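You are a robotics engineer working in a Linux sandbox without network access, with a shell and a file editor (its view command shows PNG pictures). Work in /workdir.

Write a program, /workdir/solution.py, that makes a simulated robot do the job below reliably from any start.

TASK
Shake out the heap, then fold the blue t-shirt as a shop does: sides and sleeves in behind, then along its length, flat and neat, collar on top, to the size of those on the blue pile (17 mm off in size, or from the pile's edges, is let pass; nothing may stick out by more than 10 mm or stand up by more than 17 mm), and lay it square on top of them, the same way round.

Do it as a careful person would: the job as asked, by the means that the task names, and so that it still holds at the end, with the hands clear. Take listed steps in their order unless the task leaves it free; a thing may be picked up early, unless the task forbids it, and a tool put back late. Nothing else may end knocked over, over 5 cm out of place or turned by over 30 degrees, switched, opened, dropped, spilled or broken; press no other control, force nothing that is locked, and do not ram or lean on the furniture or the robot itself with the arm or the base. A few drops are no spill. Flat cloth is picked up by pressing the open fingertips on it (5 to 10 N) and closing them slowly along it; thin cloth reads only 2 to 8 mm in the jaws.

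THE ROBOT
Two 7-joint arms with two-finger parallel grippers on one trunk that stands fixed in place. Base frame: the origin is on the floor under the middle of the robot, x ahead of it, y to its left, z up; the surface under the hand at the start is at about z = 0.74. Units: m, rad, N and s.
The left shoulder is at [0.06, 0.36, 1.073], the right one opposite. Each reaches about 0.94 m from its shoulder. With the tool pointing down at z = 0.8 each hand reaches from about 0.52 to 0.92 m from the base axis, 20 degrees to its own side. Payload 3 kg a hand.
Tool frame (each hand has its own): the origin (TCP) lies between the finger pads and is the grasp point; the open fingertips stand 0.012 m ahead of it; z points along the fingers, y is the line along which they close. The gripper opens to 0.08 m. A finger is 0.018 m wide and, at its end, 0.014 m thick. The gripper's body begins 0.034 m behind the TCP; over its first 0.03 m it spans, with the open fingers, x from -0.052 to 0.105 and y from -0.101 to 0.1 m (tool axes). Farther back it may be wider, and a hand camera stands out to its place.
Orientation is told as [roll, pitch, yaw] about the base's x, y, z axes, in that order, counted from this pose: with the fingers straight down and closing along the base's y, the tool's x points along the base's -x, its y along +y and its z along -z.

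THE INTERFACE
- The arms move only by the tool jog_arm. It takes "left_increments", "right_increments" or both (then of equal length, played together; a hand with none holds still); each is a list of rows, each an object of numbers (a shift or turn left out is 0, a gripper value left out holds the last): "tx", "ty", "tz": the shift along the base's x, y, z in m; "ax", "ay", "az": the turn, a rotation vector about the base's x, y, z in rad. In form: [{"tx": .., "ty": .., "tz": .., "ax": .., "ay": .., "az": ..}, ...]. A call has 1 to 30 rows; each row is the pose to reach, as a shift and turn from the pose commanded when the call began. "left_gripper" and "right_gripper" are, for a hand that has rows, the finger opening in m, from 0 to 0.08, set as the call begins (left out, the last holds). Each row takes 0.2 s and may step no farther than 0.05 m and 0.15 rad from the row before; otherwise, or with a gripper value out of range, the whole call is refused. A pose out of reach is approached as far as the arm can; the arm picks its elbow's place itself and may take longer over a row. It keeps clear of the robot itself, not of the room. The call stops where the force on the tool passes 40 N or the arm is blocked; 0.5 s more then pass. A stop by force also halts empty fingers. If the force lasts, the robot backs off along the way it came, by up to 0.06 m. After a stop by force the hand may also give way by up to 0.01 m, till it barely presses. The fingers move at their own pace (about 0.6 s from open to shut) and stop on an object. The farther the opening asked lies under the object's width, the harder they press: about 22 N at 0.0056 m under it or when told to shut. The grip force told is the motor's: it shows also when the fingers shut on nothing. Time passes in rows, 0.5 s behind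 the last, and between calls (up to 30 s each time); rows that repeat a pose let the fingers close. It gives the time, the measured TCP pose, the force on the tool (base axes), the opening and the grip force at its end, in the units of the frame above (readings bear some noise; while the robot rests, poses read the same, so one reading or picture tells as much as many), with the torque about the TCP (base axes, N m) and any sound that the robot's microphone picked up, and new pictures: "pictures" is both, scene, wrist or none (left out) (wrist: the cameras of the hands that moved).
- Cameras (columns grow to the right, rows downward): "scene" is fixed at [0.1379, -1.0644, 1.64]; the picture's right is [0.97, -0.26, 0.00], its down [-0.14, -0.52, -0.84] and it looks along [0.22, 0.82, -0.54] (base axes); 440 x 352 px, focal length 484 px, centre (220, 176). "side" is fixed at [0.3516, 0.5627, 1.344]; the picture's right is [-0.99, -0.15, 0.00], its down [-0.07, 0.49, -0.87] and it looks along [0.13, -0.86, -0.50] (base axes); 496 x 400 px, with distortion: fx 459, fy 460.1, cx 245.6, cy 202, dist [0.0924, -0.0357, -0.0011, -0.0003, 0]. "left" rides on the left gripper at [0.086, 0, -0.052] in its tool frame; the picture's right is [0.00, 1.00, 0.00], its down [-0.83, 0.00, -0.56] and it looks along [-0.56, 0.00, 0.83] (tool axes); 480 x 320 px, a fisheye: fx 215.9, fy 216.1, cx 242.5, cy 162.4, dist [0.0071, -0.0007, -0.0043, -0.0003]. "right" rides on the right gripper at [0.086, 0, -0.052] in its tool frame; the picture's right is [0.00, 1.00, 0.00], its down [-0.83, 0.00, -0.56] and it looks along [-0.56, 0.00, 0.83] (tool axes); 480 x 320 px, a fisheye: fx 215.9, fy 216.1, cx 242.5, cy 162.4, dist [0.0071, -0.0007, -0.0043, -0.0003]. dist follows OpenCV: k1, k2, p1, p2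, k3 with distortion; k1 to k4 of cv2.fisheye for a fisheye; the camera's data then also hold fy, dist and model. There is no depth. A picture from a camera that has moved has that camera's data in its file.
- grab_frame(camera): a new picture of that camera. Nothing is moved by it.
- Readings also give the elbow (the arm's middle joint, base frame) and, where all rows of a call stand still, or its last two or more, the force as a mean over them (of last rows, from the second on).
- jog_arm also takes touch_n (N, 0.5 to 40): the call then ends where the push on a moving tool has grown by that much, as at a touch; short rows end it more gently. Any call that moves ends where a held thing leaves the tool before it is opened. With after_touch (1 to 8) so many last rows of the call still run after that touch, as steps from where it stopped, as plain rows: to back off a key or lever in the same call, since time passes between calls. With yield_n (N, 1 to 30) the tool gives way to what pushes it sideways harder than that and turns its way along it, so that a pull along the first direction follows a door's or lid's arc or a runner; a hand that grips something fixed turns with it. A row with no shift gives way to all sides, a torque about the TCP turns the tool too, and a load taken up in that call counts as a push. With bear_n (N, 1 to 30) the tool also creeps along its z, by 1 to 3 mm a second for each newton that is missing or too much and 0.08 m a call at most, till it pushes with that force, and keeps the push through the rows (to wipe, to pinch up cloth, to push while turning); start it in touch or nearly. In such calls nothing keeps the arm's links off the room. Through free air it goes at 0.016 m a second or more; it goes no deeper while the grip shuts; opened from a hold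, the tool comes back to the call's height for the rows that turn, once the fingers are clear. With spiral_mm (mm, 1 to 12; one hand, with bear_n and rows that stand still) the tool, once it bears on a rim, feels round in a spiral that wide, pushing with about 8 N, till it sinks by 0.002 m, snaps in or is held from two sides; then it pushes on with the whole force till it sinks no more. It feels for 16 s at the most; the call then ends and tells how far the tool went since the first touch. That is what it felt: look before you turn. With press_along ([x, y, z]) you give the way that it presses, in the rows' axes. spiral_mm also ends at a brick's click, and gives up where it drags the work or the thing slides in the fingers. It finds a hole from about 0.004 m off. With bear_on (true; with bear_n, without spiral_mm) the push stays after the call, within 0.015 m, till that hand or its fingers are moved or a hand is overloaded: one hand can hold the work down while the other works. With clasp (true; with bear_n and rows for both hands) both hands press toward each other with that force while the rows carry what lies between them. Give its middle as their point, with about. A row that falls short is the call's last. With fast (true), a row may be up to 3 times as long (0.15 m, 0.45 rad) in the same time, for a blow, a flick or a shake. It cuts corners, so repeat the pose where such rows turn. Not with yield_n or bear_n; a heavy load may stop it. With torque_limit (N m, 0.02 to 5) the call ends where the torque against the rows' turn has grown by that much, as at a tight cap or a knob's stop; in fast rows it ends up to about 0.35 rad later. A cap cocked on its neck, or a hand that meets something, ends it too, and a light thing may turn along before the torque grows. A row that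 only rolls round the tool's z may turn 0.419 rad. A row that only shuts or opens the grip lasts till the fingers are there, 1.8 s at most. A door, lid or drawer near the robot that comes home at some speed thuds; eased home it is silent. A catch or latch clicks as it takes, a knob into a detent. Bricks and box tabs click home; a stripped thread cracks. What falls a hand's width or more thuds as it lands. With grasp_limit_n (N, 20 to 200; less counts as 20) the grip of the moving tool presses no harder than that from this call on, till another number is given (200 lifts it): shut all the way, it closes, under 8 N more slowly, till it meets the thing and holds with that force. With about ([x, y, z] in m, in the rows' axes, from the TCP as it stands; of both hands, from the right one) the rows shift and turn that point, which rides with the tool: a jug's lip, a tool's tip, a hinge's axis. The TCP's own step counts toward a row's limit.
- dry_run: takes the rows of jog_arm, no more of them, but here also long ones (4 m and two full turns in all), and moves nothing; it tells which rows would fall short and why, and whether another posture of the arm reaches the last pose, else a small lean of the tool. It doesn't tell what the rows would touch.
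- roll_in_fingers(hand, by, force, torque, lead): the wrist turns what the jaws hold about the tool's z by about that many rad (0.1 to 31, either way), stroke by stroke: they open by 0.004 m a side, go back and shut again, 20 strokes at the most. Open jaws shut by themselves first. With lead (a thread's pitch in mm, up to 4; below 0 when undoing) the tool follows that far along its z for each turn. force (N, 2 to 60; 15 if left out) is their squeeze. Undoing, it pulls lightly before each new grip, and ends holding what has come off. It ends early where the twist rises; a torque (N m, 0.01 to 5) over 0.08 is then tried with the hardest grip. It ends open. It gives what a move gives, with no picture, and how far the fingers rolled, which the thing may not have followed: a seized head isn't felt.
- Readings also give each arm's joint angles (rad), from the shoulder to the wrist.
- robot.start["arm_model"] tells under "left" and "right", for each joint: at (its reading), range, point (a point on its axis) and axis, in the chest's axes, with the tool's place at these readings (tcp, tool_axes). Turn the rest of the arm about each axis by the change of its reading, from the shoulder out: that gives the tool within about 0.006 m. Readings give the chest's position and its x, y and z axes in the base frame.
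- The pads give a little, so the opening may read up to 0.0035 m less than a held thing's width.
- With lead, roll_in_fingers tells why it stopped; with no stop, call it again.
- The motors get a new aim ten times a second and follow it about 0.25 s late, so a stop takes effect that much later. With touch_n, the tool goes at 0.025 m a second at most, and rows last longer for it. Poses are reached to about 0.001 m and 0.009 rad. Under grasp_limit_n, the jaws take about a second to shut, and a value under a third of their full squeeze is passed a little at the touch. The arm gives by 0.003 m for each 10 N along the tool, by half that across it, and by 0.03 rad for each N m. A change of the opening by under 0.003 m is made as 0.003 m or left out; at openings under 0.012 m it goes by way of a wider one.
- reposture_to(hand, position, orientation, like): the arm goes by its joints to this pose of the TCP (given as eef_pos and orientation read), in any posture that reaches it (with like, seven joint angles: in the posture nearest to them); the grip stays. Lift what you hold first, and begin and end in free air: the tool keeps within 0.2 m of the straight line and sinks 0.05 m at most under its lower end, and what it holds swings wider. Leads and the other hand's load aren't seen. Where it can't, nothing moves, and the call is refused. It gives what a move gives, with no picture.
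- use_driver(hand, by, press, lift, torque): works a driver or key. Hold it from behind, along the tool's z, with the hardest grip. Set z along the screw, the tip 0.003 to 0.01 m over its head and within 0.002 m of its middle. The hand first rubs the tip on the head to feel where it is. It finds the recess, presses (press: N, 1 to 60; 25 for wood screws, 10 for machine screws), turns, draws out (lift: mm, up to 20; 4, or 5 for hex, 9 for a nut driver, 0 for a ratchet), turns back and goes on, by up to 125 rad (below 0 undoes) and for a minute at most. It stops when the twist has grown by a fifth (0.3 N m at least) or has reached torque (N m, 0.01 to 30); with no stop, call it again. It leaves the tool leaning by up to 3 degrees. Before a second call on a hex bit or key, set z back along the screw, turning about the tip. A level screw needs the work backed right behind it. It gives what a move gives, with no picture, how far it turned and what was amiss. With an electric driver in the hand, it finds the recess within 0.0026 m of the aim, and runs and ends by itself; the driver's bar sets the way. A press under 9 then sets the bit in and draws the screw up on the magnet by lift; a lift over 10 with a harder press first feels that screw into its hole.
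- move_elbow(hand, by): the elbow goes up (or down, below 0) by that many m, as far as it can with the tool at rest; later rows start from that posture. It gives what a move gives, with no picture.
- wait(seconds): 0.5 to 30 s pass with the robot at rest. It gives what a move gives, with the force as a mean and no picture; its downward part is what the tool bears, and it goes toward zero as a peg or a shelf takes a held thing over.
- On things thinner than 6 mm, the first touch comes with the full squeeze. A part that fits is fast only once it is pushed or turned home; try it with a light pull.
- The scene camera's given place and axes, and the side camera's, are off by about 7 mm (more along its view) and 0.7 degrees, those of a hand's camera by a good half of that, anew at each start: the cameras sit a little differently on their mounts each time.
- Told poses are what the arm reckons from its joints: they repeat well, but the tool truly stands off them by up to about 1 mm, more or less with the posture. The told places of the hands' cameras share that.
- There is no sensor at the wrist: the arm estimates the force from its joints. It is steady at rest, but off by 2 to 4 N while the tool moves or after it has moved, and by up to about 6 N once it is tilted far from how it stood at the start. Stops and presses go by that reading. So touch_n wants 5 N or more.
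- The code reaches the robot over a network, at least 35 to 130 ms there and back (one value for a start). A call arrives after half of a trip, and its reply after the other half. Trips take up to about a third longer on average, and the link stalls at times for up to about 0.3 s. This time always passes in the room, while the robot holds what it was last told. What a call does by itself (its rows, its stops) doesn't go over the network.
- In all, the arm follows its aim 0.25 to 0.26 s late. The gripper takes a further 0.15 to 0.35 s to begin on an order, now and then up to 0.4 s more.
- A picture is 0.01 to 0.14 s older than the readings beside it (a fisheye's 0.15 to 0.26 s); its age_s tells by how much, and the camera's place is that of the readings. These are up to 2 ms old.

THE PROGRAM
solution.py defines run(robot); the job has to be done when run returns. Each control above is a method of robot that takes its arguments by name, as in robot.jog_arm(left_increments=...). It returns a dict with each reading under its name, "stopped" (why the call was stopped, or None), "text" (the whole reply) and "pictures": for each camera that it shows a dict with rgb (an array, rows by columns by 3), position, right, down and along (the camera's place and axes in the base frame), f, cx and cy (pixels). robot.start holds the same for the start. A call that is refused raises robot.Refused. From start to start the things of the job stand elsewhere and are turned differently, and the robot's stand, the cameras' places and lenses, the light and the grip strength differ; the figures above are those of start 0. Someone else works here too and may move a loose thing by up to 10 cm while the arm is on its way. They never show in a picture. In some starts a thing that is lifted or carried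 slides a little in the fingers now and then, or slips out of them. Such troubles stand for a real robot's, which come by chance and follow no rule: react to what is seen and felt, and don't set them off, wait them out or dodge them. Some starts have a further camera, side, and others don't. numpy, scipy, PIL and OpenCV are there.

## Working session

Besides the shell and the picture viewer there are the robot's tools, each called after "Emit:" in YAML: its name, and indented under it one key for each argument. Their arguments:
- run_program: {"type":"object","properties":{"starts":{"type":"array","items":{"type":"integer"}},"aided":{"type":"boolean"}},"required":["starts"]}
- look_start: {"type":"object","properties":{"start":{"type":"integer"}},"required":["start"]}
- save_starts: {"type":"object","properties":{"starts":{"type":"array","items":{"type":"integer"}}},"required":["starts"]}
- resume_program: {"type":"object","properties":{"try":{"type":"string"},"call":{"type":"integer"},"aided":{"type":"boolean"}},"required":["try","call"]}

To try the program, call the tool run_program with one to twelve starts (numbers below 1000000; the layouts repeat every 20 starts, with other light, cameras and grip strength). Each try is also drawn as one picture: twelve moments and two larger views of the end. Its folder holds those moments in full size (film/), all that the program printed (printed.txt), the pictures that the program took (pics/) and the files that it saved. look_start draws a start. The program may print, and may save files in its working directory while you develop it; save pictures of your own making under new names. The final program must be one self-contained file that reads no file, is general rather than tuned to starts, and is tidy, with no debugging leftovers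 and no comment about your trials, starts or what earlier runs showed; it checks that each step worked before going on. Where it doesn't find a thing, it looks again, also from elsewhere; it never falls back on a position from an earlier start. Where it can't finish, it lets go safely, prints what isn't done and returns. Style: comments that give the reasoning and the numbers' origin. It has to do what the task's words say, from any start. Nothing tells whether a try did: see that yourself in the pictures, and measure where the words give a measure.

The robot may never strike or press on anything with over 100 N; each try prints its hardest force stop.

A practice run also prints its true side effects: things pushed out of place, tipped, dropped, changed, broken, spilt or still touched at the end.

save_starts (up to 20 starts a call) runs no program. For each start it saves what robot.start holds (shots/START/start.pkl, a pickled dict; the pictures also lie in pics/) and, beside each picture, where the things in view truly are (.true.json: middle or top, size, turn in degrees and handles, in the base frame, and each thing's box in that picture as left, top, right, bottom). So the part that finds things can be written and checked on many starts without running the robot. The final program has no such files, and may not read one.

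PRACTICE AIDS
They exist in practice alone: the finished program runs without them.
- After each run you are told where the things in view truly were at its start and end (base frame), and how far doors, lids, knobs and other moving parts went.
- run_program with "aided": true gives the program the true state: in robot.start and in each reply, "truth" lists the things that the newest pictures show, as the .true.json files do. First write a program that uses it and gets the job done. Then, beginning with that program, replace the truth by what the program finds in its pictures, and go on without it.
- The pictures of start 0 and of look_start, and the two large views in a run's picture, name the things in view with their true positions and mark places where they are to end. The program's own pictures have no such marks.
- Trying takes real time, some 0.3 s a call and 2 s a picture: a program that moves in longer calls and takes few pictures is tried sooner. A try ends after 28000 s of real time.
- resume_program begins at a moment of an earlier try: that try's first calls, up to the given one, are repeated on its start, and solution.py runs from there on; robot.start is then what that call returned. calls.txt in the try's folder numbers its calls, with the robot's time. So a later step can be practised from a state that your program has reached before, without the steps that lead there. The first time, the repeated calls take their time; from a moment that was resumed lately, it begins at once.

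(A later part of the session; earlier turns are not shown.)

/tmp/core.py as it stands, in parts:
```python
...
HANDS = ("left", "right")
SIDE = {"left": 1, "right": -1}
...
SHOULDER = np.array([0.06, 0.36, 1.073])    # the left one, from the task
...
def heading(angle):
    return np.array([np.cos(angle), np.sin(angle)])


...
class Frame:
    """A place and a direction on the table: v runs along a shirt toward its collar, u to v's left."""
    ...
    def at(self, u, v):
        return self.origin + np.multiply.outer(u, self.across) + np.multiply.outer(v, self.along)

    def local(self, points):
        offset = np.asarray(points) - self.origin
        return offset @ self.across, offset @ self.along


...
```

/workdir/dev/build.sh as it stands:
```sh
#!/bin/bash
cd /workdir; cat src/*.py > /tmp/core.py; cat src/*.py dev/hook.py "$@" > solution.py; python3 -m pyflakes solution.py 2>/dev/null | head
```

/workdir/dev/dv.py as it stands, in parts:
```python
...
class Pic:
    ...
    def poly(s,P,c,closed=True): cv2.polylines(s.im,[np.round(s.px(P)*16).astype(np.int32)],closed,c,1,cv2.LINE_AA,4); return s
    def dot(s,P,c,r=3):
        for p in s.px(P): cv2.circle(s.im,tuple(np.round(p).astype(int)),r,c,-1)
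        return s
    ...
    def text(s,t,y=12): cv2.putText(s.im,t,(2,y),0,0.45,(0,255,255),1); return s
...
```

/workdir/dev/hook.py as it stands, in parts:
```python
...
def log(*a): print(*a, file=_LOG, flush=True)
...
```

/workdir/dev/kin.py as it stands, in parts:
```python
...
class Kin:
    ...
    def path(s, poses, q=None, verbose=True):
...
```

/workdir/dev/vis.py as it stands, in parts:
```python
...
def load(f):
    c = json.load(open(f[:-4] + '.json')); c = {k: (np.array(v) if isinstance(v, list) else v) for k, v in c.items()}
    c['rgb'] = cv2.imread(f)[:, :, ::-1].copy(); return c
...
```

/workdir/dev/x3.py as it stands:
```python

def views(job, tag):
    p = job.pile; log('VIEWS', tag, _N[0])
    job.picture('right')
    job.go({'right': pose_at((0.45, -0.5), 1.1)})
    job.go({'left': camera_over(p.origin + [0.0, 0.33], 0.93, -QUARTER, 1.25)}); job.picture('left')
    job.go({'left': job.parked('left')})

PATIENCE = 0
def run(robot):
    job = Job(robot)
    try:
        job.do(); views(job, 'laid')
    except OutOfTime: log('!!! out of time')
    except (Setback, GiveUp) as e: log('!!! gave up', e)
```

View /workdir/view/m.png

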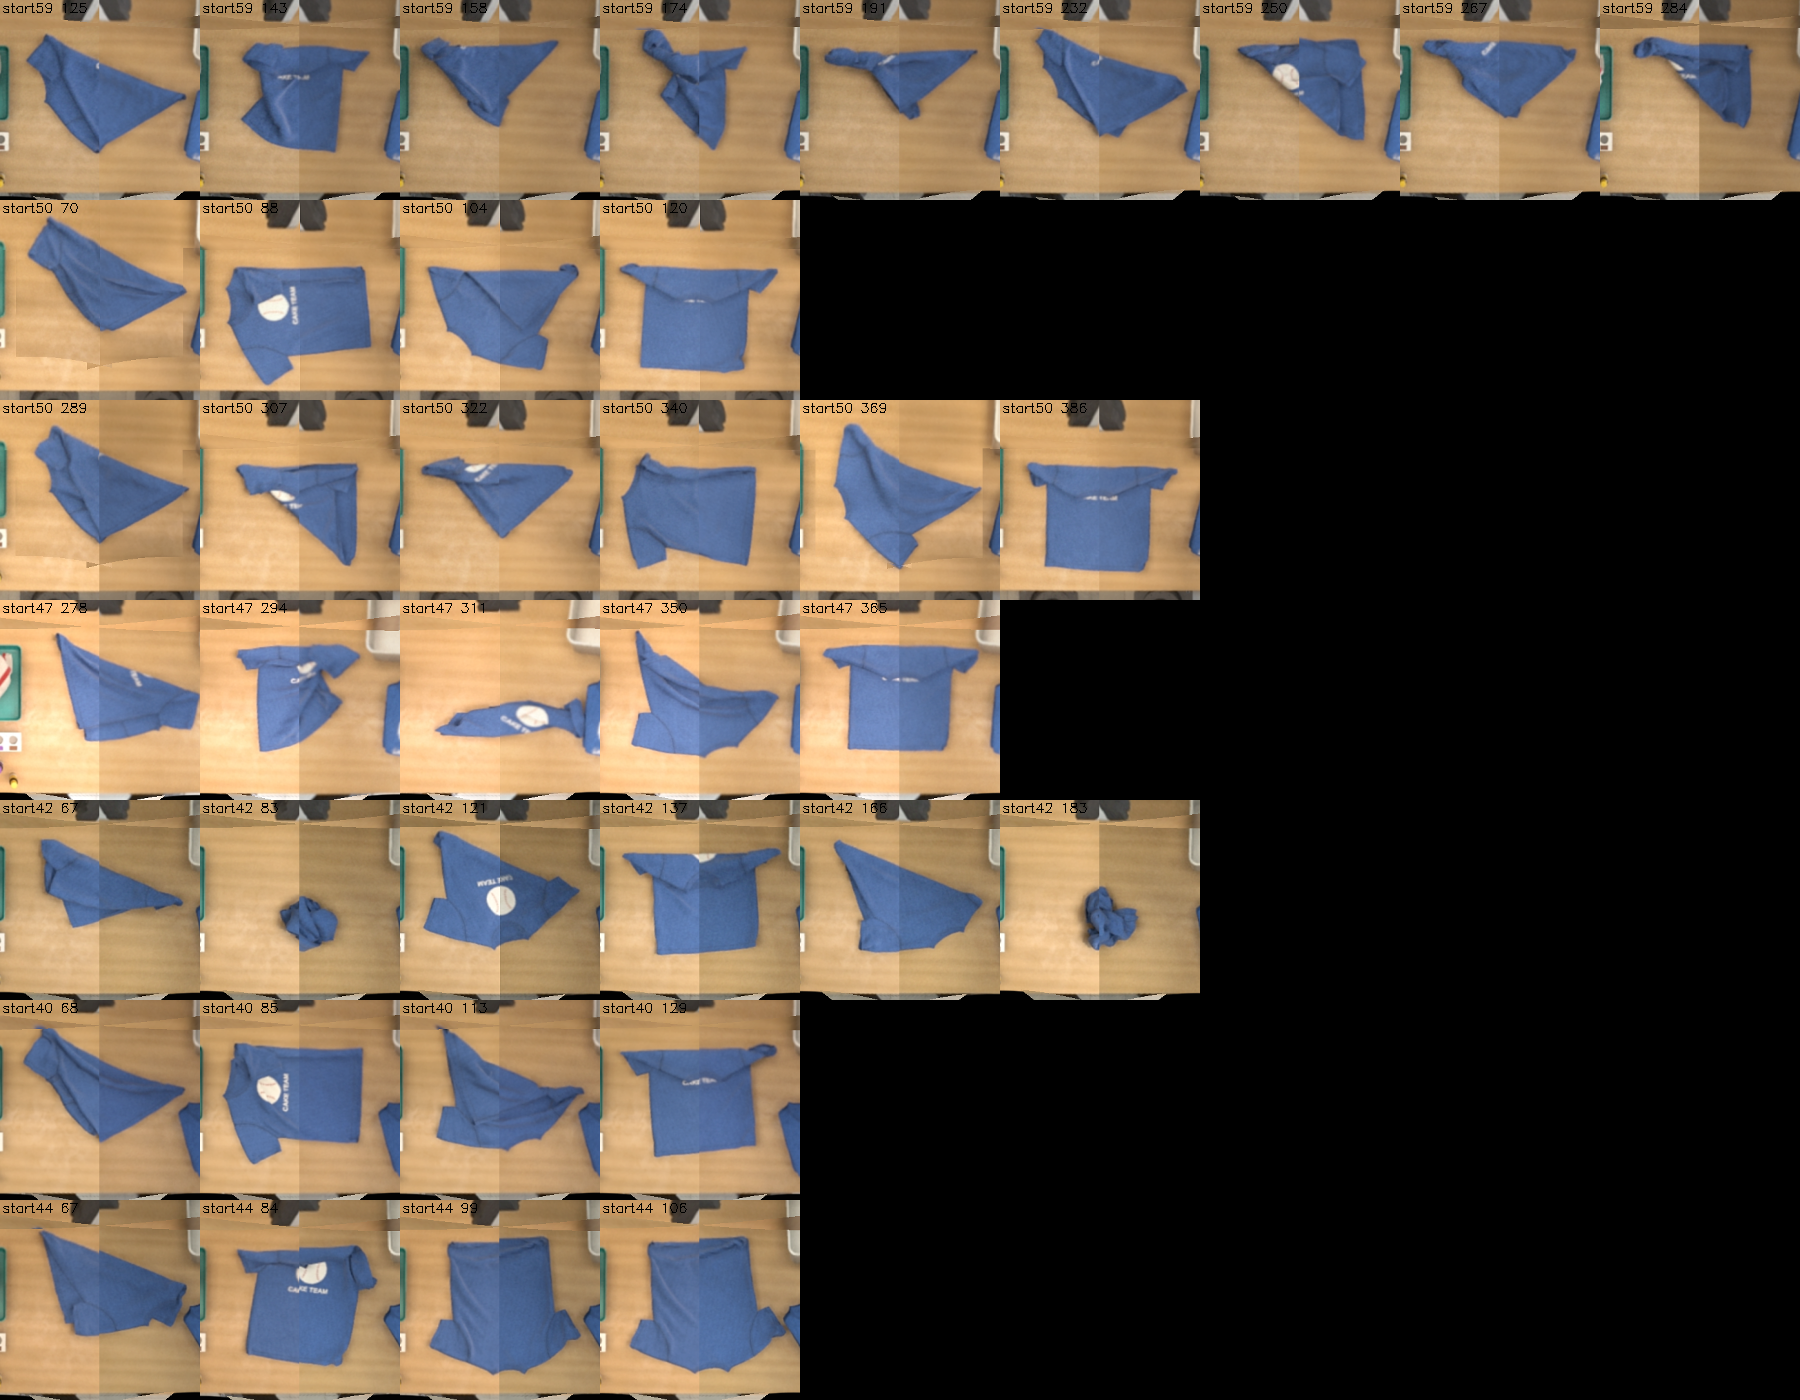

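```bash
cd /workdir && cat dev/kin.py; grep -hE 'PILE |FOLD|STRIP|PACKET|ONPILE|EMBLEM' runs/034_start*/log.txt | cut -c1-260; grep -h -- '-> flat\|-> notflat' runs/02[5-9]*/log.txt runs/03*/log.txt | grep hem
```

```text
import numpy as np, pickle
from scipy.spatial.transform import Rotation as Rot
S = pickle.load(open('/workdir/shots/0/start.pkl', 'rb'))
CH = np.array([0, 0, 1.073])
def rodr(a, t):
    K = np.array([[0, -a[2], a[1]], [a[2], 0, -a[0]], [-a[1], a[0], 0]])
    return np.eye(3) + np.sin(t) * K + (1 - np.cos(t)) * K @ K
class Kin:
    def __init__(s, h):
        m = S['arm_model'][h]; s.at = np.array(m['at']); s.rng = np.array(m['range']); s.P = np.array(m['point']) + CH
        s.A = np.array(m['axis']); s.A /= np.linalg.norm(s.A, axis=1)[:, None]; s.tcp = np.array(m['tcp']) + CH; s.T = np.array(m['tool_axes']).T
    def fk(s, q):
        R = np.eye(3); t = np.zeros(3); P = []; A = []
        for i in range(7):
            p = R @ s.P[i] + t; a = R @ s.A[i]; P.append(p); A.append(a)
            Q = rodr(a, q[i] - s.at[i]); R = Q @ R; t = Q @ (t - p) + p
        return R @ s.tcp + t, R @ s.T, np.array(P), np.array(A)
    def ik(s, p, R, q=None, it=60):
        q = s.at.copy() if q is None else q.copy()
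        for _ in range(it):
            x, Q, P, A = s.fk(q)
            e = np.r_[p - x, 0.3 * Rot.from_matrix(R @ Q.T).as_rotvec()]
            if np.linalg.norm(e) < 3e-4: break
            J = np.vstack([np.cross(A, x - P).T, 0.3 * A.T])
            w = np.ones(7)
            for k in range(2):
                dq = w * ((J * w).T @ np.linalg.solve((J * w) @ (J * w).T + 1e-4 * np.eye(6), e))
                dq *= min(1, 0.3 / np.abs(dq).max())
                bad = (q + dq < s.rng[:, 0]) | (q + dq > s.rng[:, 1])
                if not bad.any(): break
                w[bad] = 0.02
            q = np.clip(q + dq, s.rng[:, 0], s.rng[:, 1])
        return q, np.linalg.norm(e)
    def path(s, poses, q=None, verbose=True):
        q = s.at.copy() if q is None else q
        for p, R in poses:
            x, Q, _, _ = s.fk(q); v = Rot.from_matrix(R @ Q.T).as_rotvec(); worst = 0
            for u in np.linspace(0, 1, 13)[1:]:
                q, e = s.ik(x + (np.array(p) - x) * u, Rot.from_rotvec(v * u).as_matrix() @ Q, q, 25); worst = max(worst, e)
            if verbose: print(np.round(p, 2), 'err %.3f/%.3f' % (e, worst), 'q', np.round(q, 2), 'margin %.2f' % np.minimum(q - s.rng[:, 0], s.rng[:, 1] - q).min(), 'elbow', np.round(s.fk(q)[2][3], 2), 'wrist', np.round(s.fk(q)[2][5], 2))
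        return q
    PILE {"origin": [0.436, -0.3152], "along": [0.9636, 0.2672], "across": [-0.2672, 0.9636], "width": 0.1765, "length": 0.2147, "top": 0.7767, "emblem": [0.4048, -0.3219]}
    STRIP [739, 38] width 162 [142, 144, 150, 154, 157, 158, 160, 161, 162, 162, 160, 160, 162, 163, 164, 164, 163] off [0, 1, 1, 0, 0, 0, -1, -2, -1, -1, -1, 0, 1, 1, 2, 1, -1]
    PACKET [-85, 83, -1, 214]
    FOLD [549, 22] 5.7 width 163 at v [4, 191] skew 1.9
    PILE {"origin": [0.4357, -0.3149], "along": [0.9636, 0.2672], "across": [-0.2672, 0.9636], "width": 0.1763, "length": 0.2152, "top": 0.7767, "emblem": [0.4045, -0.3217]}
    EMBLEM 0 [1, -32] [2, -32]
    EMBLEM 0.02 [19, -43] [2, -32]
    ONPILE [-92, 99, -122, 101]
    PILE {"origin": [0.4435, -0.3573], "along": [0.9781, 0.2079], "across": [-0.2079, 0.9781], "width": 0.1758, "length": 0.2145, "top": 0.7758, "emblem": [0.4119, -0.3623]}
    STRIP [745, 80] width 173 [148, 153, 157, 161, 163, 165, 166, 167, 167, 168, 168, 170, 173, 175, 176, 176, 175] off [2, 0, -1, -1, -1, -1, 0, 1, 2, 1, 0, -1, 0, 0, 0, 0, 0]
    PACKET [-89, 89, -1, 200]
    FOLD [550, 62] 5.8 width 177 at v [4, 196] skew 1.7
    PILE {"origin": [0.4447, -0.3572], "along": [0.9781, 0.2079], "across": [-0.2079, 0.9781], "width": 0.176, "length": 0.216, "top": 0.7758, "emblem": [0.4126, -0.362]}
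    EMBLEM 0 [3, -32] [2, -32]
    EMBLEM 0.02 [8, -39] [2, -32]
    ONPILE [-101, 98, -119, 105]
    PILE {"origin": [0.5719, -0.3023], "along": [0.9816, -0.1908], "across": [0.1908, 0.9816], "width": 0.1751, "length": 0.2139, "top": 0.7754, "emblem": [0.5404, -0.2938]}
    STRIP [848, 70] width 179 [159, 162, 166, 169, 172, 175, 177, 179, 180, 180, 177, 175, 177, 179, 178, 179, 181] off [2, 1, 1, 0, 0, 0, 0, 0, -1, -1, -3, -2, -2, 0, 0, 2, 4]
    PACKET [-94, 92, -1, 201]
    FOLD [655, 56] 7.6 width 183 at v [3, 193] skew 4.5
    PILE {"origin": [0.5721, -0.3028], "along": [0.9833, -0.1822], "across": [0.1822, 0.9833], "width": 0.1751, "length": 0.2142, "top": 0.7754, "emblem": [0.5411, -0.2953]}
    EMBLEM 0 [2, -32] [2, -32]
    EMBLEM 0.02 [0, -38] [2, -32]
    ONPILE [-100, 101, -110, 110]
    PILE {"origin": [0.4546, -0.3339], "along": [0.8387, 0.5446], "across": [-0.5446, 0.8387], "width": 0.1806, "length": 0.2207, "top": 0.7705, "emblem": [0.4258, -0.3499]}
    STRIP [740, 85] width 173 [200, 196, 186, 177, 168, 162, 162, 162, 161, 164, 167, 170, 172, 176, 179, 182, 181] off [17, 13, 6, -1, -8, -12, -11, -9, -7, -6, -4, -2, 0, 3, 5, 8, 10]
    PACKET [-102, 126, -2, 190]
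    FOLD [554, 45] 12.5 width 192 at v [9, 190] skew 3.3
    PILE {"origin": [0.4547, -0.3342], "along": [0.8434, 0.5373], "across": [-0.5373, 0.8434], "width": 0.1806, "length": 0.22, "top": 0.7705, "emblem": [0.4264, -0.35]}
    EMBLEM 0 [6, -38] [2, -32]
    EMBLEM 0.02 [7, -35] [2, -32]
    ONPILE [-102, 111, -127, 114]
    PILE {"origin": [0.4852, -0.4459], "along": [0.9962, -0.0872], "across": [0.0872, 0.9962], "width": 0.1756, "length": 0.2141, "top": 0.777, "emblem": [0.4535, -0.4418]}
    STRIP [740, -31] width 166 [145, 150, 154, 158, 162, 163, 165, 165, 166, 168, 167, 165, 165, 166, 166, 162, 161] off [0, 0, 1, 1, 0, 1, 0, -1, -1, -1, -2, 0, 1, 0, 1, 0, 1]
    PACKET [-95, 94, -3, 203]
    FOLD [541, -47] 4.6 width 183 at v [9, 199] skew 2.8
    PILE {"origin": [0.485, -0.4467], "along": [0.9962, -0.0872], "across": [0.0872, 0.9962], "width": 0.1756, "length": 0.2145, "top": 0.777, "emblem": [0.4532, -0.4421]}
    PILE {"origin": [0.5562, -0.3419], "along": [0.9681, -0.2504], "across": [0.2504, 0.9681], "width": 0.175, "length": 0.2133, "top": 0.7749, "emblem": [0.5255, -0.3317]}
    STRIP [834, 50] width 167 [128, 134, 142, 146, 150, 152, 153, 155, 159, 160, 161, 163, 167, 171, 175, 177, 178] off [1, 1, 0, 0, 1, 0, 0, 0, -1, -2, -2, -2, -1, 0, 1, 1, 2]
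    PACKET [-97, 89, -2, 200]
    FOLD [641, 28] 9.7 width 171 at v [11, 194] skew 6.6
    PILE {"origin": [0.5569, -0.3425], "along": [0.9703, -0.2419], "across": [0.2419, 0.9703], "width": 0.1751, "length": 0.2135, "top": 0.7749, "emblem": [0.5264, -0.333]}
    PILE {"origin": [0.4923, -0.415], "along": [0.9954, -0.0958], "across": [0.0958, 0.9954], "width": 0.1772, "length": 0.2156, "top": 0.7751, "emblem": [0.4606, -0.4102]}
    STRIP [778, -31] width 168 [156, 158, 160, 162, 166, 170, 172, 174, 176, 176, 172, 172, 168, 168, 168, 166, 162] off [1, 0, -1, -2, -2, -1, 0, 1, 2, 2, 3, 1, 1, -1, 0, -1, -3]
    PACKET [-97, 95, -4, 207]
    FOLD [578, -39] 5.8 width 186 at v [7, 200] skew 5.4
    PILE {"origin": [0.4936, -0.4147], "along": [0.9954, -0.0958], "across": [0.0958, 0.9954], "width": 0.1769, "length": 0.2168, "top": 0.7751, "emblem": [0.4611, -0.4098]}
    STRIP [799, -67] width 179 [228, 221, 208, 195, 194, 188, 179, 183, 185, 185, 181, 179, 179, 177, 179, 176, 173] off [-15, -9, -3, 3, 4, 6, 11, 8, 6, 5, 2, 0, -1, -3, -5, -5, -6]
    PACKET [-141, 107, -2, 202]
    FOLD [609, -65] 3.4 width 213 at v [9, 189] skew 6.8
    PILE {"origin": [0.4942, -0.4146], "along": [0.9954, -0.0958], "across": [0.0958, 0.9954], "width": 0.177, "length": 0.216, "top": 0.7751, "emblem": [0.4627, -0.4097]}
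    PILE {"origin": [0.4565, -0.407], "along": [0.9744, -0.225], "across": [0.225, 0.9744], "width": 0.1769, "length": 0.2156, "top": 0.7732, "emblem": [0.4255, -0.398]}
    -> notflat 101 [48, 49] [95, 194] hem [18, 21]
    -> notflat 159 [48, 79] [234, 265] hem [118, 126]
    -> flat -2 [3, 6] [243, 249] hem [1, -4]
    -> notflat 69 [16, 31] [239, 221] hem [33, 41]
    -> notflat -177 [24, 52] [204, 251] hem [98, 102]
    -> notflat -180 [22, 49] [254, 254] hem [92, 99]
    -> flat 2 [3, 6] [196, 204] hem [4, -5]
    -> flat 1 [3, 8] [198, 248] hem [0, -2]
    -> flat 2 [3, 8] [197, 248] hem [2, -4]
    -> flat -1 [4, 6] [205, 244] hem [0, -6]
    -> flat 1 [3, 5] [194, 247] hem [4, -3]
    -> flat 3 [4, 4] [187, 248] hem [10, -1]
    -> flat 3 [7, 9] [188, 194] hem [-1, -1]
    -> flat 3 [3, 6] [226, 237] hem [9, 10]
    -> notflat -9 [7, 40] [222, 191] hem [42, 89]
    -> notflat 177 [28, 37] [147, 118] hem [69, 49]
    -> notflat 176 [19, 44] [218, 248] hem [91, 90]
    -> notflat -99 [25, 38] [202, 102] hem [87, 85]
    -> notflat 157 [36, 65] [229, 266] hem [113, 113]
    -> flat -2 [4, 7] [245, 200] hem [-3, -6]
    -> flat -2 [3, 6] [247, 245] hem [-1, -3]
    -> notflat -178 [31, 67] [249, 239] hem [98, 116]
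    -> flat 3 [3, 4] [245, 201] hem [-3, -2]
    -> flat 3 [3, 4] [245, 248] hem [2, -4]
    -> flat 2 [2, 4] [235, 244] hem [-4, -3]
    -> flat 5 [7, 9] [227, 237] hem [37, 22]
    -> flat 6 [6, 11] [239, 242] hem [43, 18]
    -> flat 0 [3, 4] [235, 215] hem [4, -7]
    -> flat 0 [3, 4] [235, 249] hem [4, -6]
    -> flat 1 [4, 6] [247, 247] hem [-5, -2]
    -> notflat -90 [27, 45] [160, 180] hem [47, 25]
    -> flat -2 [3, 7] [242, 209] hem [-2, 4]
    -> flat -2 [3, 7] [241, 247] hem [5, 4]
    -> flat 0 [7, 10] [218, 206] hem [3, 14]
    -> flat -1 [7, 10] [248, 248] hem [9, 15]
```

```bash
cd /workdir && cat dev/show6.py; cat dev/dv.py; grep -h TRUTH runs/034_start43/log.txt | tail -2
```

```text
import sys; sys.path[:0]=['/tmp','/workdir/dev']
from onpile import *
import re
rows=[]
for d in sys.argv[1:]:
    d='/workdir/runs/'+d; E,fr,P=info(d); L=open(d+'/log.txt').read()
    fs=sorted(glob.glob(d+'/pics/*.png')); maps=sorted(glob.glob(d+'/map_*.npz'))
    num=lambda f:int(f[-7:-4])
    n0=int(re.findall(r'>>> fold_side at call (\d+)',L)[-2]); n=int(re.findall(r'>>> fold_length at call (\d+)',L)[-1])
    o=np.array(eval(re.findall(r'STRIP (\[[^]]*\])',L)[-1]))/1000
    def crop(f,x0,x1,w):
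        im=np.load(f)['im']; r0,r1=(int((x-MAP_ORIGIN[0])/CELL) for x in (x0,x1)); c0,c1=(int((y-MAP_ORIGIN[1])/CELL) for y in (o[1]-w,o[1]+w))
        im=im[r0:r1,c0:c1][::-1,::-1]; return cv2.resize(im,(int(400*im.shape[1]/im.shape[0]),400),interpolation=cv2.INTER_CUBIC)
    a=crop([f for f in maps if num(f)<=n0][-1],o[0]-0.46,o[0]+0.04,0.26)
    b=crop([f for f in maps if num(f)<=n][-1],o[0]-0.46,o[0]+0.04,0.14)
    c=crop([f for f in maps if num(f)>n][0],o[0]-0.25,o[0]+0.07,0.16)
    rows.append(cv2.resize(np.hstack([a,b,c,top(d,fs[-2]),side(fs[-1])]),(2000,392)))
im=np.vstack(rows); cv2.imwrite('/workdir/view/m.png',im)
import sys,glob,json,os,pickle; sys.path[:0]=['/tmp','/workdir/dev']
from core import *; from vis import load; from mont import mont
def truth(d,name):
    T={}
    for l in open(d+'/log.txt'):
        if 'TRUTH' in l:
            o=json.loads(l.split('TRUTH')[1])
            if o['name']==name and (name=='blue t-shirt' or o['centre'][2]>0.765): T=o
    return T
class Pic:
    def __init__(s,colour,xr,yr,k=2):
        s.xr,s.yr,s.k=xr,yr,k
        i0,j0=np.round((np.array([xr[0],yr[0]])-MAP_ORIGIN)/CELL).astype(int); i1,j1=np.round((np.array([xr[1],yr[1]])-MAP_ORIGIN)/CELL).astype(int)
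        i0=max(i0,0); j0=max(j0,0); i1=min(i1,colour.shape[0]-1); j1=min(j1,colour.shape[1]-1)
        s.top=MAP_ORIGIN+CELL*np.array([i1,j1])
        im=np.clip(colour[i0:i1+1,j0:j1+1][::-1,::-1,::-1],0,255).astype(np.uint8)
        s.im=cv2.resize(im,None,fx=k,fy=k,interpolation=cv2.INTER_CUBIC)
    def px(s,P): return (((s.top-np.atleast_2d(P)[:,:2])/CELL+0.5)*s.k-0.5)[:,::-1]
    def poly(s,P,c,closed=True): cv2.polylines(s.im,[np.round(s.px(P)*16).astype(np.int32)],closed,c,1,cv2.LINE_AA,4); return s
    def dot(s,P,c,r=3):
        for p in s.px(P): cv2.circle(s.im,tuple(np.round(p).astype(int)),r,c,-1)
        return s
    def mask(s,m,c):
        for q in cv2.findContours(m.astype(np.uint8),cv2.RETR_LIST,cv2.CHAIN_APPROX_NONE)[0]: s.poly(MAP_ORIGIN+CELL*q[:,0,::-1],c)
        return s
    def text(s,t,y=12): cv2.putText(s.im,t,(2,y),0,0.45,(0,255,255),1); return s
def box(t):
    V=heading(np.radians(t['yaw']+90)); U=leftward(V); c=np.array(t['centre'][:2])
    return [c+a*U*t['size'][0]/2+b*V*t['size'][1]/2 for a,b in ((1,1),(1,-1),(-1,-1),(-1,1))]
   TRUTH {"name": "folded blue t-shirt", "centre": [0.572, -0.303, 0.771], "size": [0.189, 0.229, 0.021], "yaw": -101.0, "tilt": 0, "foot_top_z": [0.761, 0.782]}
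   TRUTH {"name": "folded blue t-shirt", "centre": [0.582, -0.305, 0.75], "size": [0.189, 0.229, 0.021], "yaw": -104.0, "tilt": 0, "foot_top_z": [0.738, 0.762]}
```

```bash
cd /workdir && cat > dev/t_skew.py <<'E'
import sys,glob,re,json; sys.path[:0]=['/tmp','/workdir/dev']
from dv import *
tiles=[]
for d in sys.argv[1:]:
    d='/workdir/runs/'+d; T=None; strip=None; last=None; st=None
    for l in open(d+'/log.txt'):
        if 'TRUTH' in l:
            o=json.loads(l.split('TRUTH')[1])
            if o['name']=='blue t-shirt': T=o
        elif l.startswith('=== look'): last=int(l.split()[4])
        elif 'STRIP' in l: st=(last,T)
        elif 'FOLD' in l:
            m=re.match(r'\s+FOLD (\[.*?\]) (\S+) .* skew (\S+)',l); o=np.array(eval(m[1]))/1000; fold=Frame(o,heading(np.radians(float(m[2])))); sk=float(m[3])
            ax=Frame(o,heading(np.radians(float(m[2])-sk)))
            for n,TT in (st,(last,T)):
                z=np.load(d+'/map_%03d.npz'%n)
                p=Pic(z['im'][...,::-1],(o[0]-0.26,o[0]+0.24),(o[1]-0.13,o[1]+0.13),2)
                p.poly([fold.at(-0.11,0),fold.at(0.11,0)],(0,0,255)).poly([ax.at(0,-0.25),ax.at(0,0.24)],(0,255,0)).dot(np.array(TT['own_corners']),(0,0,255)).dot(np.array(TT['neck']),(0,255,255)).text(d[-7:]+' %.1f'%sk)
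                tiles.append(cv2.resize(p.im,(262,502)))
                print(d[-7:],n,[np.round(1000*np.array(ax.local(np.array(c[:2])))).astype(int).tolist() for c in TT['own_corners']+[TT['neck']]],sk)
while len(tiles)%8: tiles.append(tiles[0]*0)
cv2.imwrite('/workdir/view/m.png',np.vstack([np.hstack(tiles[i:i+8]) for i in range(0,len(tiles),8)]))
E
python3 dev/t_skew.py 034_start40 034_start42 034_start43 034_start44 034_start47 034_start50 034_start53
```

```text
start40 218 [[2, 162], [-11, 147], [45, -139], [-40, -142], [19, -230]] 1.9
start40 235 [[-4, 155], [-12, 139], [44, 124], [-29, 99], [27, 203]] 1.9
start42 368 [[7, 168], [-20, 148], [57, -150], [5, -137], [10, -227]] 1.7
start42 382 [[14, 167], [-16, 138], [56, 136], [40, 73], [11, 142]] 1.7
start43 197 [[29, 166], [-11, 151], [64, -138], [14, -149], [-4, -231]] 4.5
start43 214 [[40, 157], [-16, 141], [65, 120], [33, 122], [-8, 127]] 4.5
start44 160 [[127, 155], [-40, 121], [28, -135], [6, -152], [12, -233]] 3.3
start44 174 [[136, 153], [-43, 108], [33, 118], [109, 95], [5, 119]] 3.3
start47 210 [[15, 169], [-11, 154], [48, -133], [-35, -141], [21, -222]] 2.8
start47 224 [[14, 160], [-13, 152], [47, 132], [-39, 103], [23, 142]] 2.8
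start50 216 [[62, 186], [-6, 168], [46, -136], [-29, -143], [8, -227]] 6.6
start50 233 [[59, 179], [-7, 160], [46, 114], [-14, 133], [7, 130]] 6.6
start53 230 [[6, 171], [-14, 165], [53, -131], [-26, -120], [19, -224]] 5.4
start53 244 [[5, 168], [-14, 160], [53, 131], [5, 63], [13, 169]] 5.4
start53 402 [[63, 164], [-118, 148], [58, -158], [5, -141], [-1, -233]] 6.8
start53 419 [[62, 160], [-120, 162], [57, 142], [51, 107], [-2, 143]] 6.8
```

View /workdir/view/m.png

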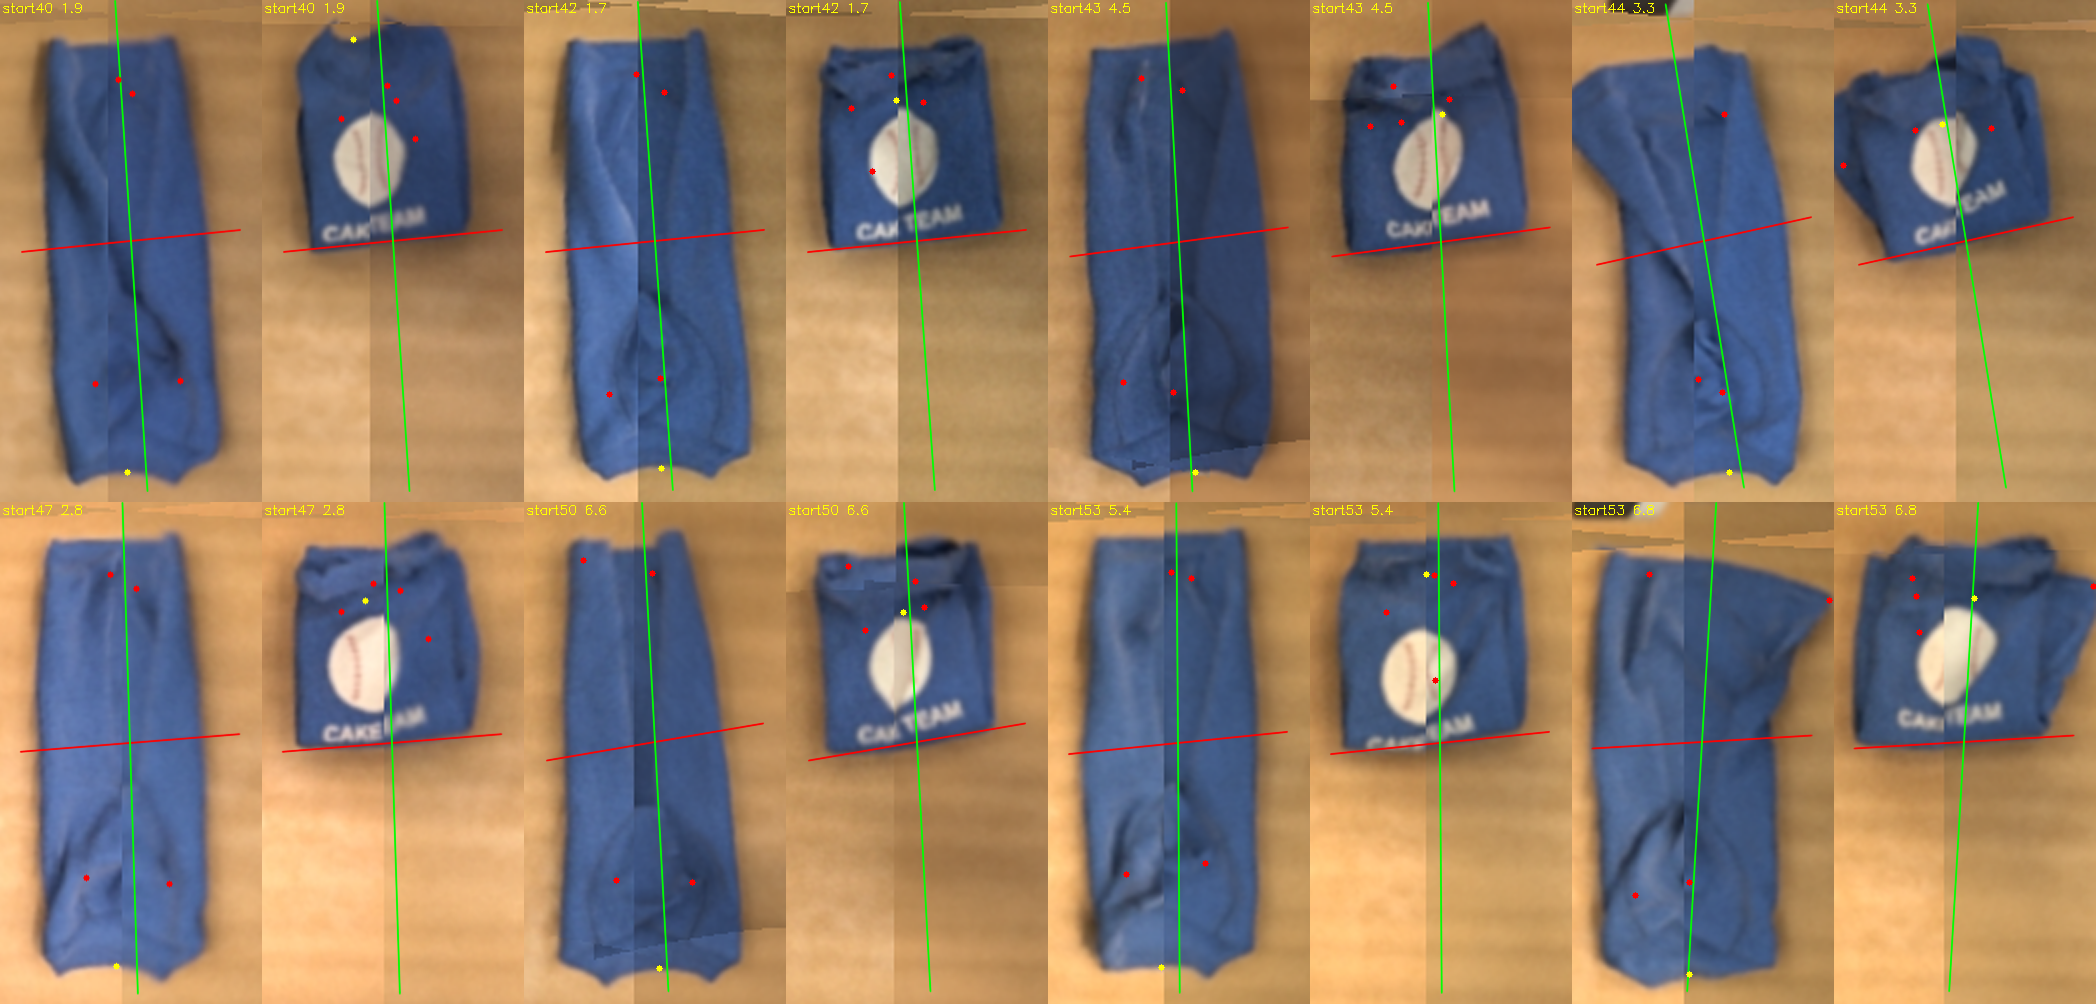

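```bash
cd /workdir && grep -E 'FOLD' runs/0[23]*/log.txt | cut -c6-200; for s in 43 50; do awk '/>>> fold_length/,/FOLD/' runs/034_start$s/log.txt | grep -E '^\[|TEXT' | cut -c1-260; done
```

```text
021_start3/log.txt:    FOLD [658, 3] 2.8 width 216 at v [16, 183]
021_start6/log.txt:    FOLD [573, 50] 4.7 width 210 at v [10, 193]
026_start6/log.txt:    FOLD [562, 45] 3.3 width 185 at v [4, 200]
027_start6/log.txt:    FOLD [565, 50] 6.2 width 174 at v [4, 194]
028_start12/log.txt:    FOLD [562, -11] 14.7 width 200 at v [-8, 189]
028_start15/log.txt:    FOLD [558, 35] 3.5 width 193 at v [5, 196]
028_start17/log.txt:    FOLD [570, 10] 11.6 width 203 at v [6, 183]
028_start18/log.txt:    FOLD [563, -24] 19.2 width 211 at v [-1, 194]
028_start19/log.txt:    FOLD [545, -28] -1.3 width 208 at v [2, 191]
030_start21/log.txt:    FOLD [603, 39] 0.4 width 183 at v [3, 190]
030_start24/log.txt:    FOLD [550, 19] 10.9 width 196 at v [15, 189]
033_start21/log.txt:    FOLD [603, 44] 5.7 width 178 at v [5, 195]
034_start40/log.txt:    FOLD [549, 22] 5.7 width 163 at v [4, 191] skew 1.9
034_start42/log.txt:    FOLD [550, 62] 5.8 width 177 at v [4, 196] skew 1.7
034_start43/log.txt:    FOLD [655, 56] 7.6 width 183 at v [3, 193] skew 4.5
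034_start44/log.txt:    FOLD [554, 45] 12.5 width 192 at v [9, 190] skew 3.3
034_start47/log.txt:    FOLD [541, -47] 4.6 width 183 at v [9, 199] skew 2.8
034_start50/log.txt:    FOLD [641, 28] 9.7 width 171 at v [11, 194] skew 6.6
034_start53/log.txt:    FOLD [578, -39] 5.8 width 186 at v [7, 200] skew 5.4
034_start53/log.txt:    FOLD [609, -65] 3.4 width 213 at v [9, 189] skew 6.8
[198] go<approach<pat  t=314.8 real=1615 L[0.754, 0.14, 0.929, -1.518, 0.004, -0.105] w=0.0601 F=[1.4, -2.5, 1.2] R[0.762, -0.01, 0.929, 1.626, 0.018, 0.111] w=0.0601 F=[0.0, 0.1, -0.6] 
[199] pat<fold_length<do  t=318.8 real=1633 L[0.604, 0.132, 0.798, -1.518, 0.007, -0.101] w=0.0601 F=[0.3, -0.8, 0.2] R[0.612, -0.017, 0.798, 1.627, -0.004, 0.1] w=0.0601 F=[1.1, 0.8, -1.2] 
[200] rise<go<approach  t=320.6 real=1635 L[0.605, 0.132, 0.929, -1.518, 0.007, -0.099] w=0.0601 F=[2.1, 0.5, 2.7] R[0.612, -0.018, 0.929, 1.625, -0.005, 0.1] w=0.0601 F=[-0.3, 0.4, -0.1] 
[201] go<approach<pinch  t=323.1 real=1638 L[0.458, 0.123, 0.931, -1.517, 0.003, -0.1] w=0.04 F=[3.0, 1.1, 1.4] R[0.467, -0.025, 0.931, 1.627, -0.006, 0.099] w=0.04 F=[0.1, 1.1, -1.5] 
[202] bear_down<pinch<fold_length  t=324.7 real=1644 L[0.459, 0.124, 0.764, -1.519, 0.003, -0.1] w=0.04 F=[0.8, -1.2, 1.9] R[0.467, -0.025, 0.765, 1.627, -0.006, 0.101] w=0.04 F=[-0.3, 0.5, 0.4] 
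[203] bear_down<pinch<fold_length  t=326.1 real=1660 L[0.46, 0.124, 0.758, -1.517, 0.005, -0.1] w=0.04 F=[1.1, 0.1, 2.0] R[0.468, -0.025, 0.757, 1.625, 0.001, 0.101] w=0.0398 F=[-0.4, -0.8, 5.0] 
[204] pinch<fold_length<do  t=327.5 real=1680 L[0.46, 0.123, 0.757, -1.517, 0.008, -0.1] w=0.0026 F=[1.1, 1.0, 6.4] R[0.468, -0.024, 0.757, 1.625, -0.001, 0.11] w=0.0057 F=[1.1, 0.6, 7.5] 
[205] arc<fold_length<do  t=331.4 real=1744 L[0.802, 0.142, 0.778, -1.513, 0.012, -0.239] w=0.0026 F=[1.4, -0.5, 2.6] R[0.809, -0.007, 0.777, 1.621, 0.268, 0.368] w=0.0052 F=[0.4, 0.9, 0.3] 
[206] release<fold_length<do  t=332.6 real=1762 L[0.802, 0.142, 0.778, -1.513, 0.012, -0.238] w=0.0294 F=[1.7, -0.3, 2.5] R[0.809, -0.007, 0.777, 1.621, 0.269, 0.366] w=0.0299 F=[1.0, 0.8, -0.1] 
[207] release<fold_length<do  t=334.8 real=1789 L[0.822, 0.142, 0.848, -1.514, 0.04, -0.248] w=0.0294 F=[1.0, -2.3, 1.9] R[0.829, -0.006, 0.846, 1.627, 0.307, 0.388] w=0.0302 F=[1.4, 1.6, 1.0] 
[208] rise<go<look  t=335.6 real=1794 L[0.822, 0.144, 0.928, -1.514, 0.049, -0.249] w=0.0294 F=[3.2, -1.1, -1.3] R[0.83, -0.006, 0.928, 1.627, 0.304, 0.386] w=0.0302 F=[1.7, 1.1, -2.6] 
[209] go<look<inspect_packet  t=337.8 real=1797 L[0.595, 0.224, 1.146, -0.0, -0.306, 0.002] w=0.0798 F=[1.5, -0.7, 0.4] R[0.595, -0.095, 1.146, -0.004, -0.312, -0.005] w=0.0801 F=[-1.5, 0.5, 0.1] 
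[210] snap left picture<look<inspect_packet
[211] snap right picture<look<inspect_packet
[212] go<look<inspect_packet  t=339.7 real=1802 L[0.617, 0.285, 1.168, -0.004, 0.002, 0.003] w=0.0798 F=[2.2, -1.9, 0.2] R[0.616, -0.155, 1.17, -0.0, 0.003, 0.0] w=0.0801 F=[0.1, 1.1, -0.6] 
[213] snap left picture<look<inspect_packet
[214] snap right picture<look<inspect_packet
[217] go<approach<pat  t=367.5 real=2103 L[0.74, 0.12, 0.929, -1.516, -0.004, -0.103] w=0.06 F=[1.8, 0.6, -2.4] R[0.747, -0.03, 0.93, 1.623, -0.002, 0.104] w=0.06 F=[-1.3, -0.7, 0.7] 
[218] pat<fold_length<do  t=371.5 real=2120 L[0.59, 0.111, 0.798, -1.517, 0.01, -0.098] w=0.06 F=[0.7, 0.3, -0.9] R[0.598, -0.038, 0.798, 1.63, -0.006, 0.098] w=0.06 F=[0.7, 0.5, -1.9] 
[219] rise<go<approach  t=372.6 real=2122 L[0.59, 0.112, 0.93, -1.515, 0.01, -0.098] w=0.06 F=[1.0, 0.0, -2.1] R[0.599, -0.038, 0.93, 1.63, -0.006, 0.098] w=0.06 F=[-1.8, 0.8, -0.5] 
[220] go<approach<pinch  t=373.9 real=2123 L[0.446, 0.103, 0.93, -1.522, 0.007, -0.098] w=0.0399 F=[1.4, -0.3, -1.1] R[0.453, -0.046, 0.93, 1.621, -0.009, 0.102] w=0.0399 F=[0.7, 1.4, -2.3] 
[221] bear_down<pinch<fold_length  t=375.5 real=2126 L[0.445, 0.103, 0.765, -1.513, -0.003, -0.103] w=0.0399 F=[1.6, 0.4, -1.8] R[0.453, -0.046, 0.764, 1.625, -0.007, 0.094] w=0.0399 F=[-1.4, 0.6, 1.3] 
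[222] bear_down<pinch<fold_length  t=376.9 real=2136 L[0.445, 0.103, 0.757, -1.513, 0.01, -0.103] w=0.0399 F=[-0.3, 1.5, 6.5] R[0.454, -0.045, 0.757, 1.623, -0.003, 0.094] w=0.0399 F=[-2.8, 2.1, 5.6] 
[223] pinch<fold_length<do  t=382.4 real=2181 L[0.446, 0.102, 0.757, -1.509, 0.011, -0.099] w=0.003 F=[2.3, 0.9, 7.1] R[0.454, -0.045, 0.757, 1.625, -0.0, 0.093] w=0.0036 F=[-1.0, 2.8, 7.0] 
[224] arc<fold_length<do  t=386.3 real=2217 L[0.786, 0.122, 0.778, -1.517, 0.006, -0.241] w=0.0027 F=[0.9, -0.7, -0.3] R[0.795, -0.026, 0.777, 1.63, 0.12, 0.306] w=0.0036 F=[1.5, 3.1, 2.1] 
[225] release<fold_length<do  t=387.5 real=2228 L[0.786, 0.121, 0.778, -1.518, 0.008, -0.241] w=0.0297 F=[0.8, -0.3, -0.6] R[0.794, -0.026, 0.776, 1.63, 0.118, 0.305] w=0.0297 F=[-0.9, 0.7, 0.1] 
[226] release<fold_length<do  t=389.6 real=2244 L[0.806, 0.123, 0.848, -1.519, 0.008, -0.243] w=0.0297 F=[2.0, -0.2, -0.6] R[0.815, -0.026, 0.848, 1.627, 0.189, 0.337] w=0.0297 F=[-0.6, 0.2, 0.5] 
[227] rise<go<look  t=390.4 real=2249 L[0.807, 0.123, 0.927, -1.518, 0.006, -0.241] w=0.0297 F=[2.8, 0.7, -4.2] R[0.815, -0.026, 0.926, 1.626, 0.186, 0.334] w=0.0297 F=[-0.5, -0.9, 0.1] 
[228] go<look<inspect_packet  t=392.5 real=2252 L[0.596, 0.209, 1.147, -0.004, -0.313, -0.002] w=0.0801 F=[2.1, 0.1, 0.0] R[0.596, -0.109, 1.148, -0.001, -0.311, -0.002] w=0.0798 F=[0.5, 0.9, -1.3] 
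[229] snap left picture<look<inspect_packet
[230] snap right picture<look<inspect_packet
[231] go<look<inspect_packet  t=394.3 real=2256 L[0.616, 0.27, 1.169, 0.002, 0.011, 0.0] w=0.0801 F=[1.9, 0.0, -1.9] R[0.617, -0.171, 1.169, 0.002, 0.005, 0.0] w=0.0798 F=[-2.3, 0.1, -0.5] 
[232] snap left picture<look<inspect_packet
[233] snap right picture<look<inspect_packet
```

```bash
cd /workdir && dev/build.sh dev/x3.py >/dev/null; cat > /tmp/t1.py <<'E'
import sys; sys.path[:0]=['/tmp','/workdir/dev']
from core import *; from kin import *
for h in HANDS:
    K=Kin(h); print(K.rng.round(2).tolist())
    for q4 in (0.105,0.3,0.47,0.6,0.7,0.8,0.9,1.0,1.1,1.3):
        q=K.at.copy(); q[3]=q4; x,R,P,A=K.fk(q); print(h,q4,np.linalg.norm(P[5]-SHOULDER*[1,SIDE[h],1]).round(3),np.linalg.norm(P[5]-P[1]).round(3), P[1].round(3))
E
python3 /tmp/t1.py; grep -A2 -E 'carry<stack' runs/034_start43/log.txt runs/034_start47/log.txt| cut -c1-330; grep -hE "Q \[" runs/03*/log.txt | python3 -c "
import sys,re,numpy as np
Q=np.array([[float(x) for x in re.findall(r'-?\d+\.?\d*',l)] for l in sys.stdin]); print(Q.min(0),Q.max(0)); print(np.sort(Q[:,3])[:10],np.sort(Q[:,10])[:10])"
```

```text
[[-2.86, 2.86], [-1.73, 1.73], [-2.86, 2.86], [0.1, 3.04], [-2.86, 2.86], [-0.58, 3.12], [-3.65, 2.08]]
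left 0.105 0.708 0.708 [0.06  0.36  1.073]
left 0.3 0.717 0.717 [0.06  0.36  1.073]
left 0.47 0.719 0.719 [0.06  0.36  1.073]
left 0.6 0.718 0.718 [0.06  0.36  1.073]
left 0.7 0.714 0.714 [0.06  0.36  1.073]
left 0.8 0.709 0.709 [0.06  0.36  1.073]
left 0.9 0.703 0.703 [0.06  0.36  1.073]
left 1.0 0.694 0.694 [0.06  0.36  1.073]
left 1.1 0.684 0.684 [0.06  0.36  1.073]
left 1.3 0.658 0.658 [0.06  0.36  1.073]
[[-2.86, 2.86], [-1.73, 1.73], [-2.86, 2.86], [0.1, 3.04], [-2.86, 2.86], [-0.58, 3.12], [-3.65, 2.08]]
right 0.105 0.708 0.708 [ 0.06  -0.36   1.073]
right 0.3 0.717 0.717 [ 0.06  -0.36   1.073]
right 0.47 0.719 0.719 [ 0.06  -0.36   1.073]
right 0.6 0.718 0.718 [ 0.06  -0.36   1.073]
right 0.7 0.714 0.714 [ 0.06  -0.36   1.073]
right 0.8 0.709 0.709 [ 0.06  -0.36   1.073]
right 0.9 0.703 0.703 [ 0.06  -0.36   1.073]
right 1.0 0.694 0.694 [ 0.06  -0.36   1.073]
right 1.1 0.684 0.684 [ 0.06  -0.36   1.073]
right 1.3 0.658 0.658 [ 0.06  -0.36   1.073]
runs/034_start43/log.txt:[221] carry<stack<do  t=357.7 real=1962 L[0.831, 0.155, 1.058, -1.442, 0.173, -0.281] w=0.0083 F=[1.8, -1.4, 0.8] R[0.85, 0.006, 1.058, 1.703, 0.487, 0.486] w=0.0073 F=[2.3, 1.6, -1.1] 
runs/034_start43/log.txt-      Q [0.108, 0.735, 0.169, 1.101, 0.138, 1.082, -1.271] [0.204, 0.853, 0.333, 1.101, 0.045, 0.578, -1.388]
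runs/034_start43/log.txt:[222] carry<stack<do  t=362.7 real=2013 L[0.718, -0.254, 1.022, -1.753, 0.515, -0.76] w=0.0078 F=[0.7, -3.9, 0.5] R[0.691, -0.4, 1.022, 1.386, 0.044, 0.232] w=0.007 F=[0.2, 0.4, -0.3] 
runs/034_start43/log.txt-      Q [0.552, 0.981, 0.328, 1.094, 0.079, 0.211, -1.213] [-0.302, 0.295, 0.199, 1.826, 0.209, 1.016, -1.607]
runs/034_start43/log.txt-[223] snap right picture<emblem_on_pile<stack
--
runs/034_start43/log.txt:[224] carry<stack<do  t=366.8 real=2064 L[0.5, -0.214, 0.812, -1.754, -0.043, -0.233] w=0.0073 F=[2.0, -0.7, 1.3] R[0.473, -0.361, 0.811, 1.386, 0.047, 0.232] w=0.007 F=[0.1, 0.3, 0.1] 
runs/034_start43/log.txt-      Q [0.721, 0.824, 0.201, 1.595, 0.07, 0.588, -0.962] [-0.335, 0.211, 0.33, 2.658, 0.613, 0.288, -1.988]
runs/034_start43/log.txt-[225] release<stack<do  t=368.0 real=2076 L[0.5, -0.214, 0.812, -1.754, -0.045, -0.233] w=0.0304 F=[1.6, -0.8, 0.6] R[0.472, -0.362, 0.812, 1.386, 0.046, 0.231] w=0.0302 F=[-0.5, 0.3, -0.3] 
--
runs/034_start47/log.txt:[231] carry<stack<do  t=425.8 real=2326 L[0.722, 0.043, 1.057, -1.497, 0.012, -0.243] w=0.0074 F=[-0.5, 0.9, -1.6] R[0.734, -0.107, 1.058, 1.646, -0.021, 0.24] w=0.0055 F=[1.7, -0.2, -0.2] 
runs/034_start47/log.txt-      Q [0.255, 0.553, 0.19, 1.368, 0.129, 1.124, -1.134] [0.183, 0.536, 0.159, 1.375, 0.168, 1.185, -1.388]
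runs/034_start47/log.txt-[232] REFUSED jog_arm was refused: row 13 steps farther than a row can; nothing moved
[-2.276 -1.068 -0.819  1.056 -1.253 -0.044 -3.072 -2.309 -1.016 -0.375
  1.058 -1.239 -0.197 -3.124] [1.428 1.218 2.566 2.866 1.353 1.892 2.087 0.972 1.267 2.41  2.997 1.26
 1.869 1.892]
[1.056 1.061 1.061 1.065 1.072 1.072 1.073 1.073 1.073 1.073] [1.058 1.058 1.07  1.072 1.072 1.079 1.079 1.08  1.08  1.082]
```

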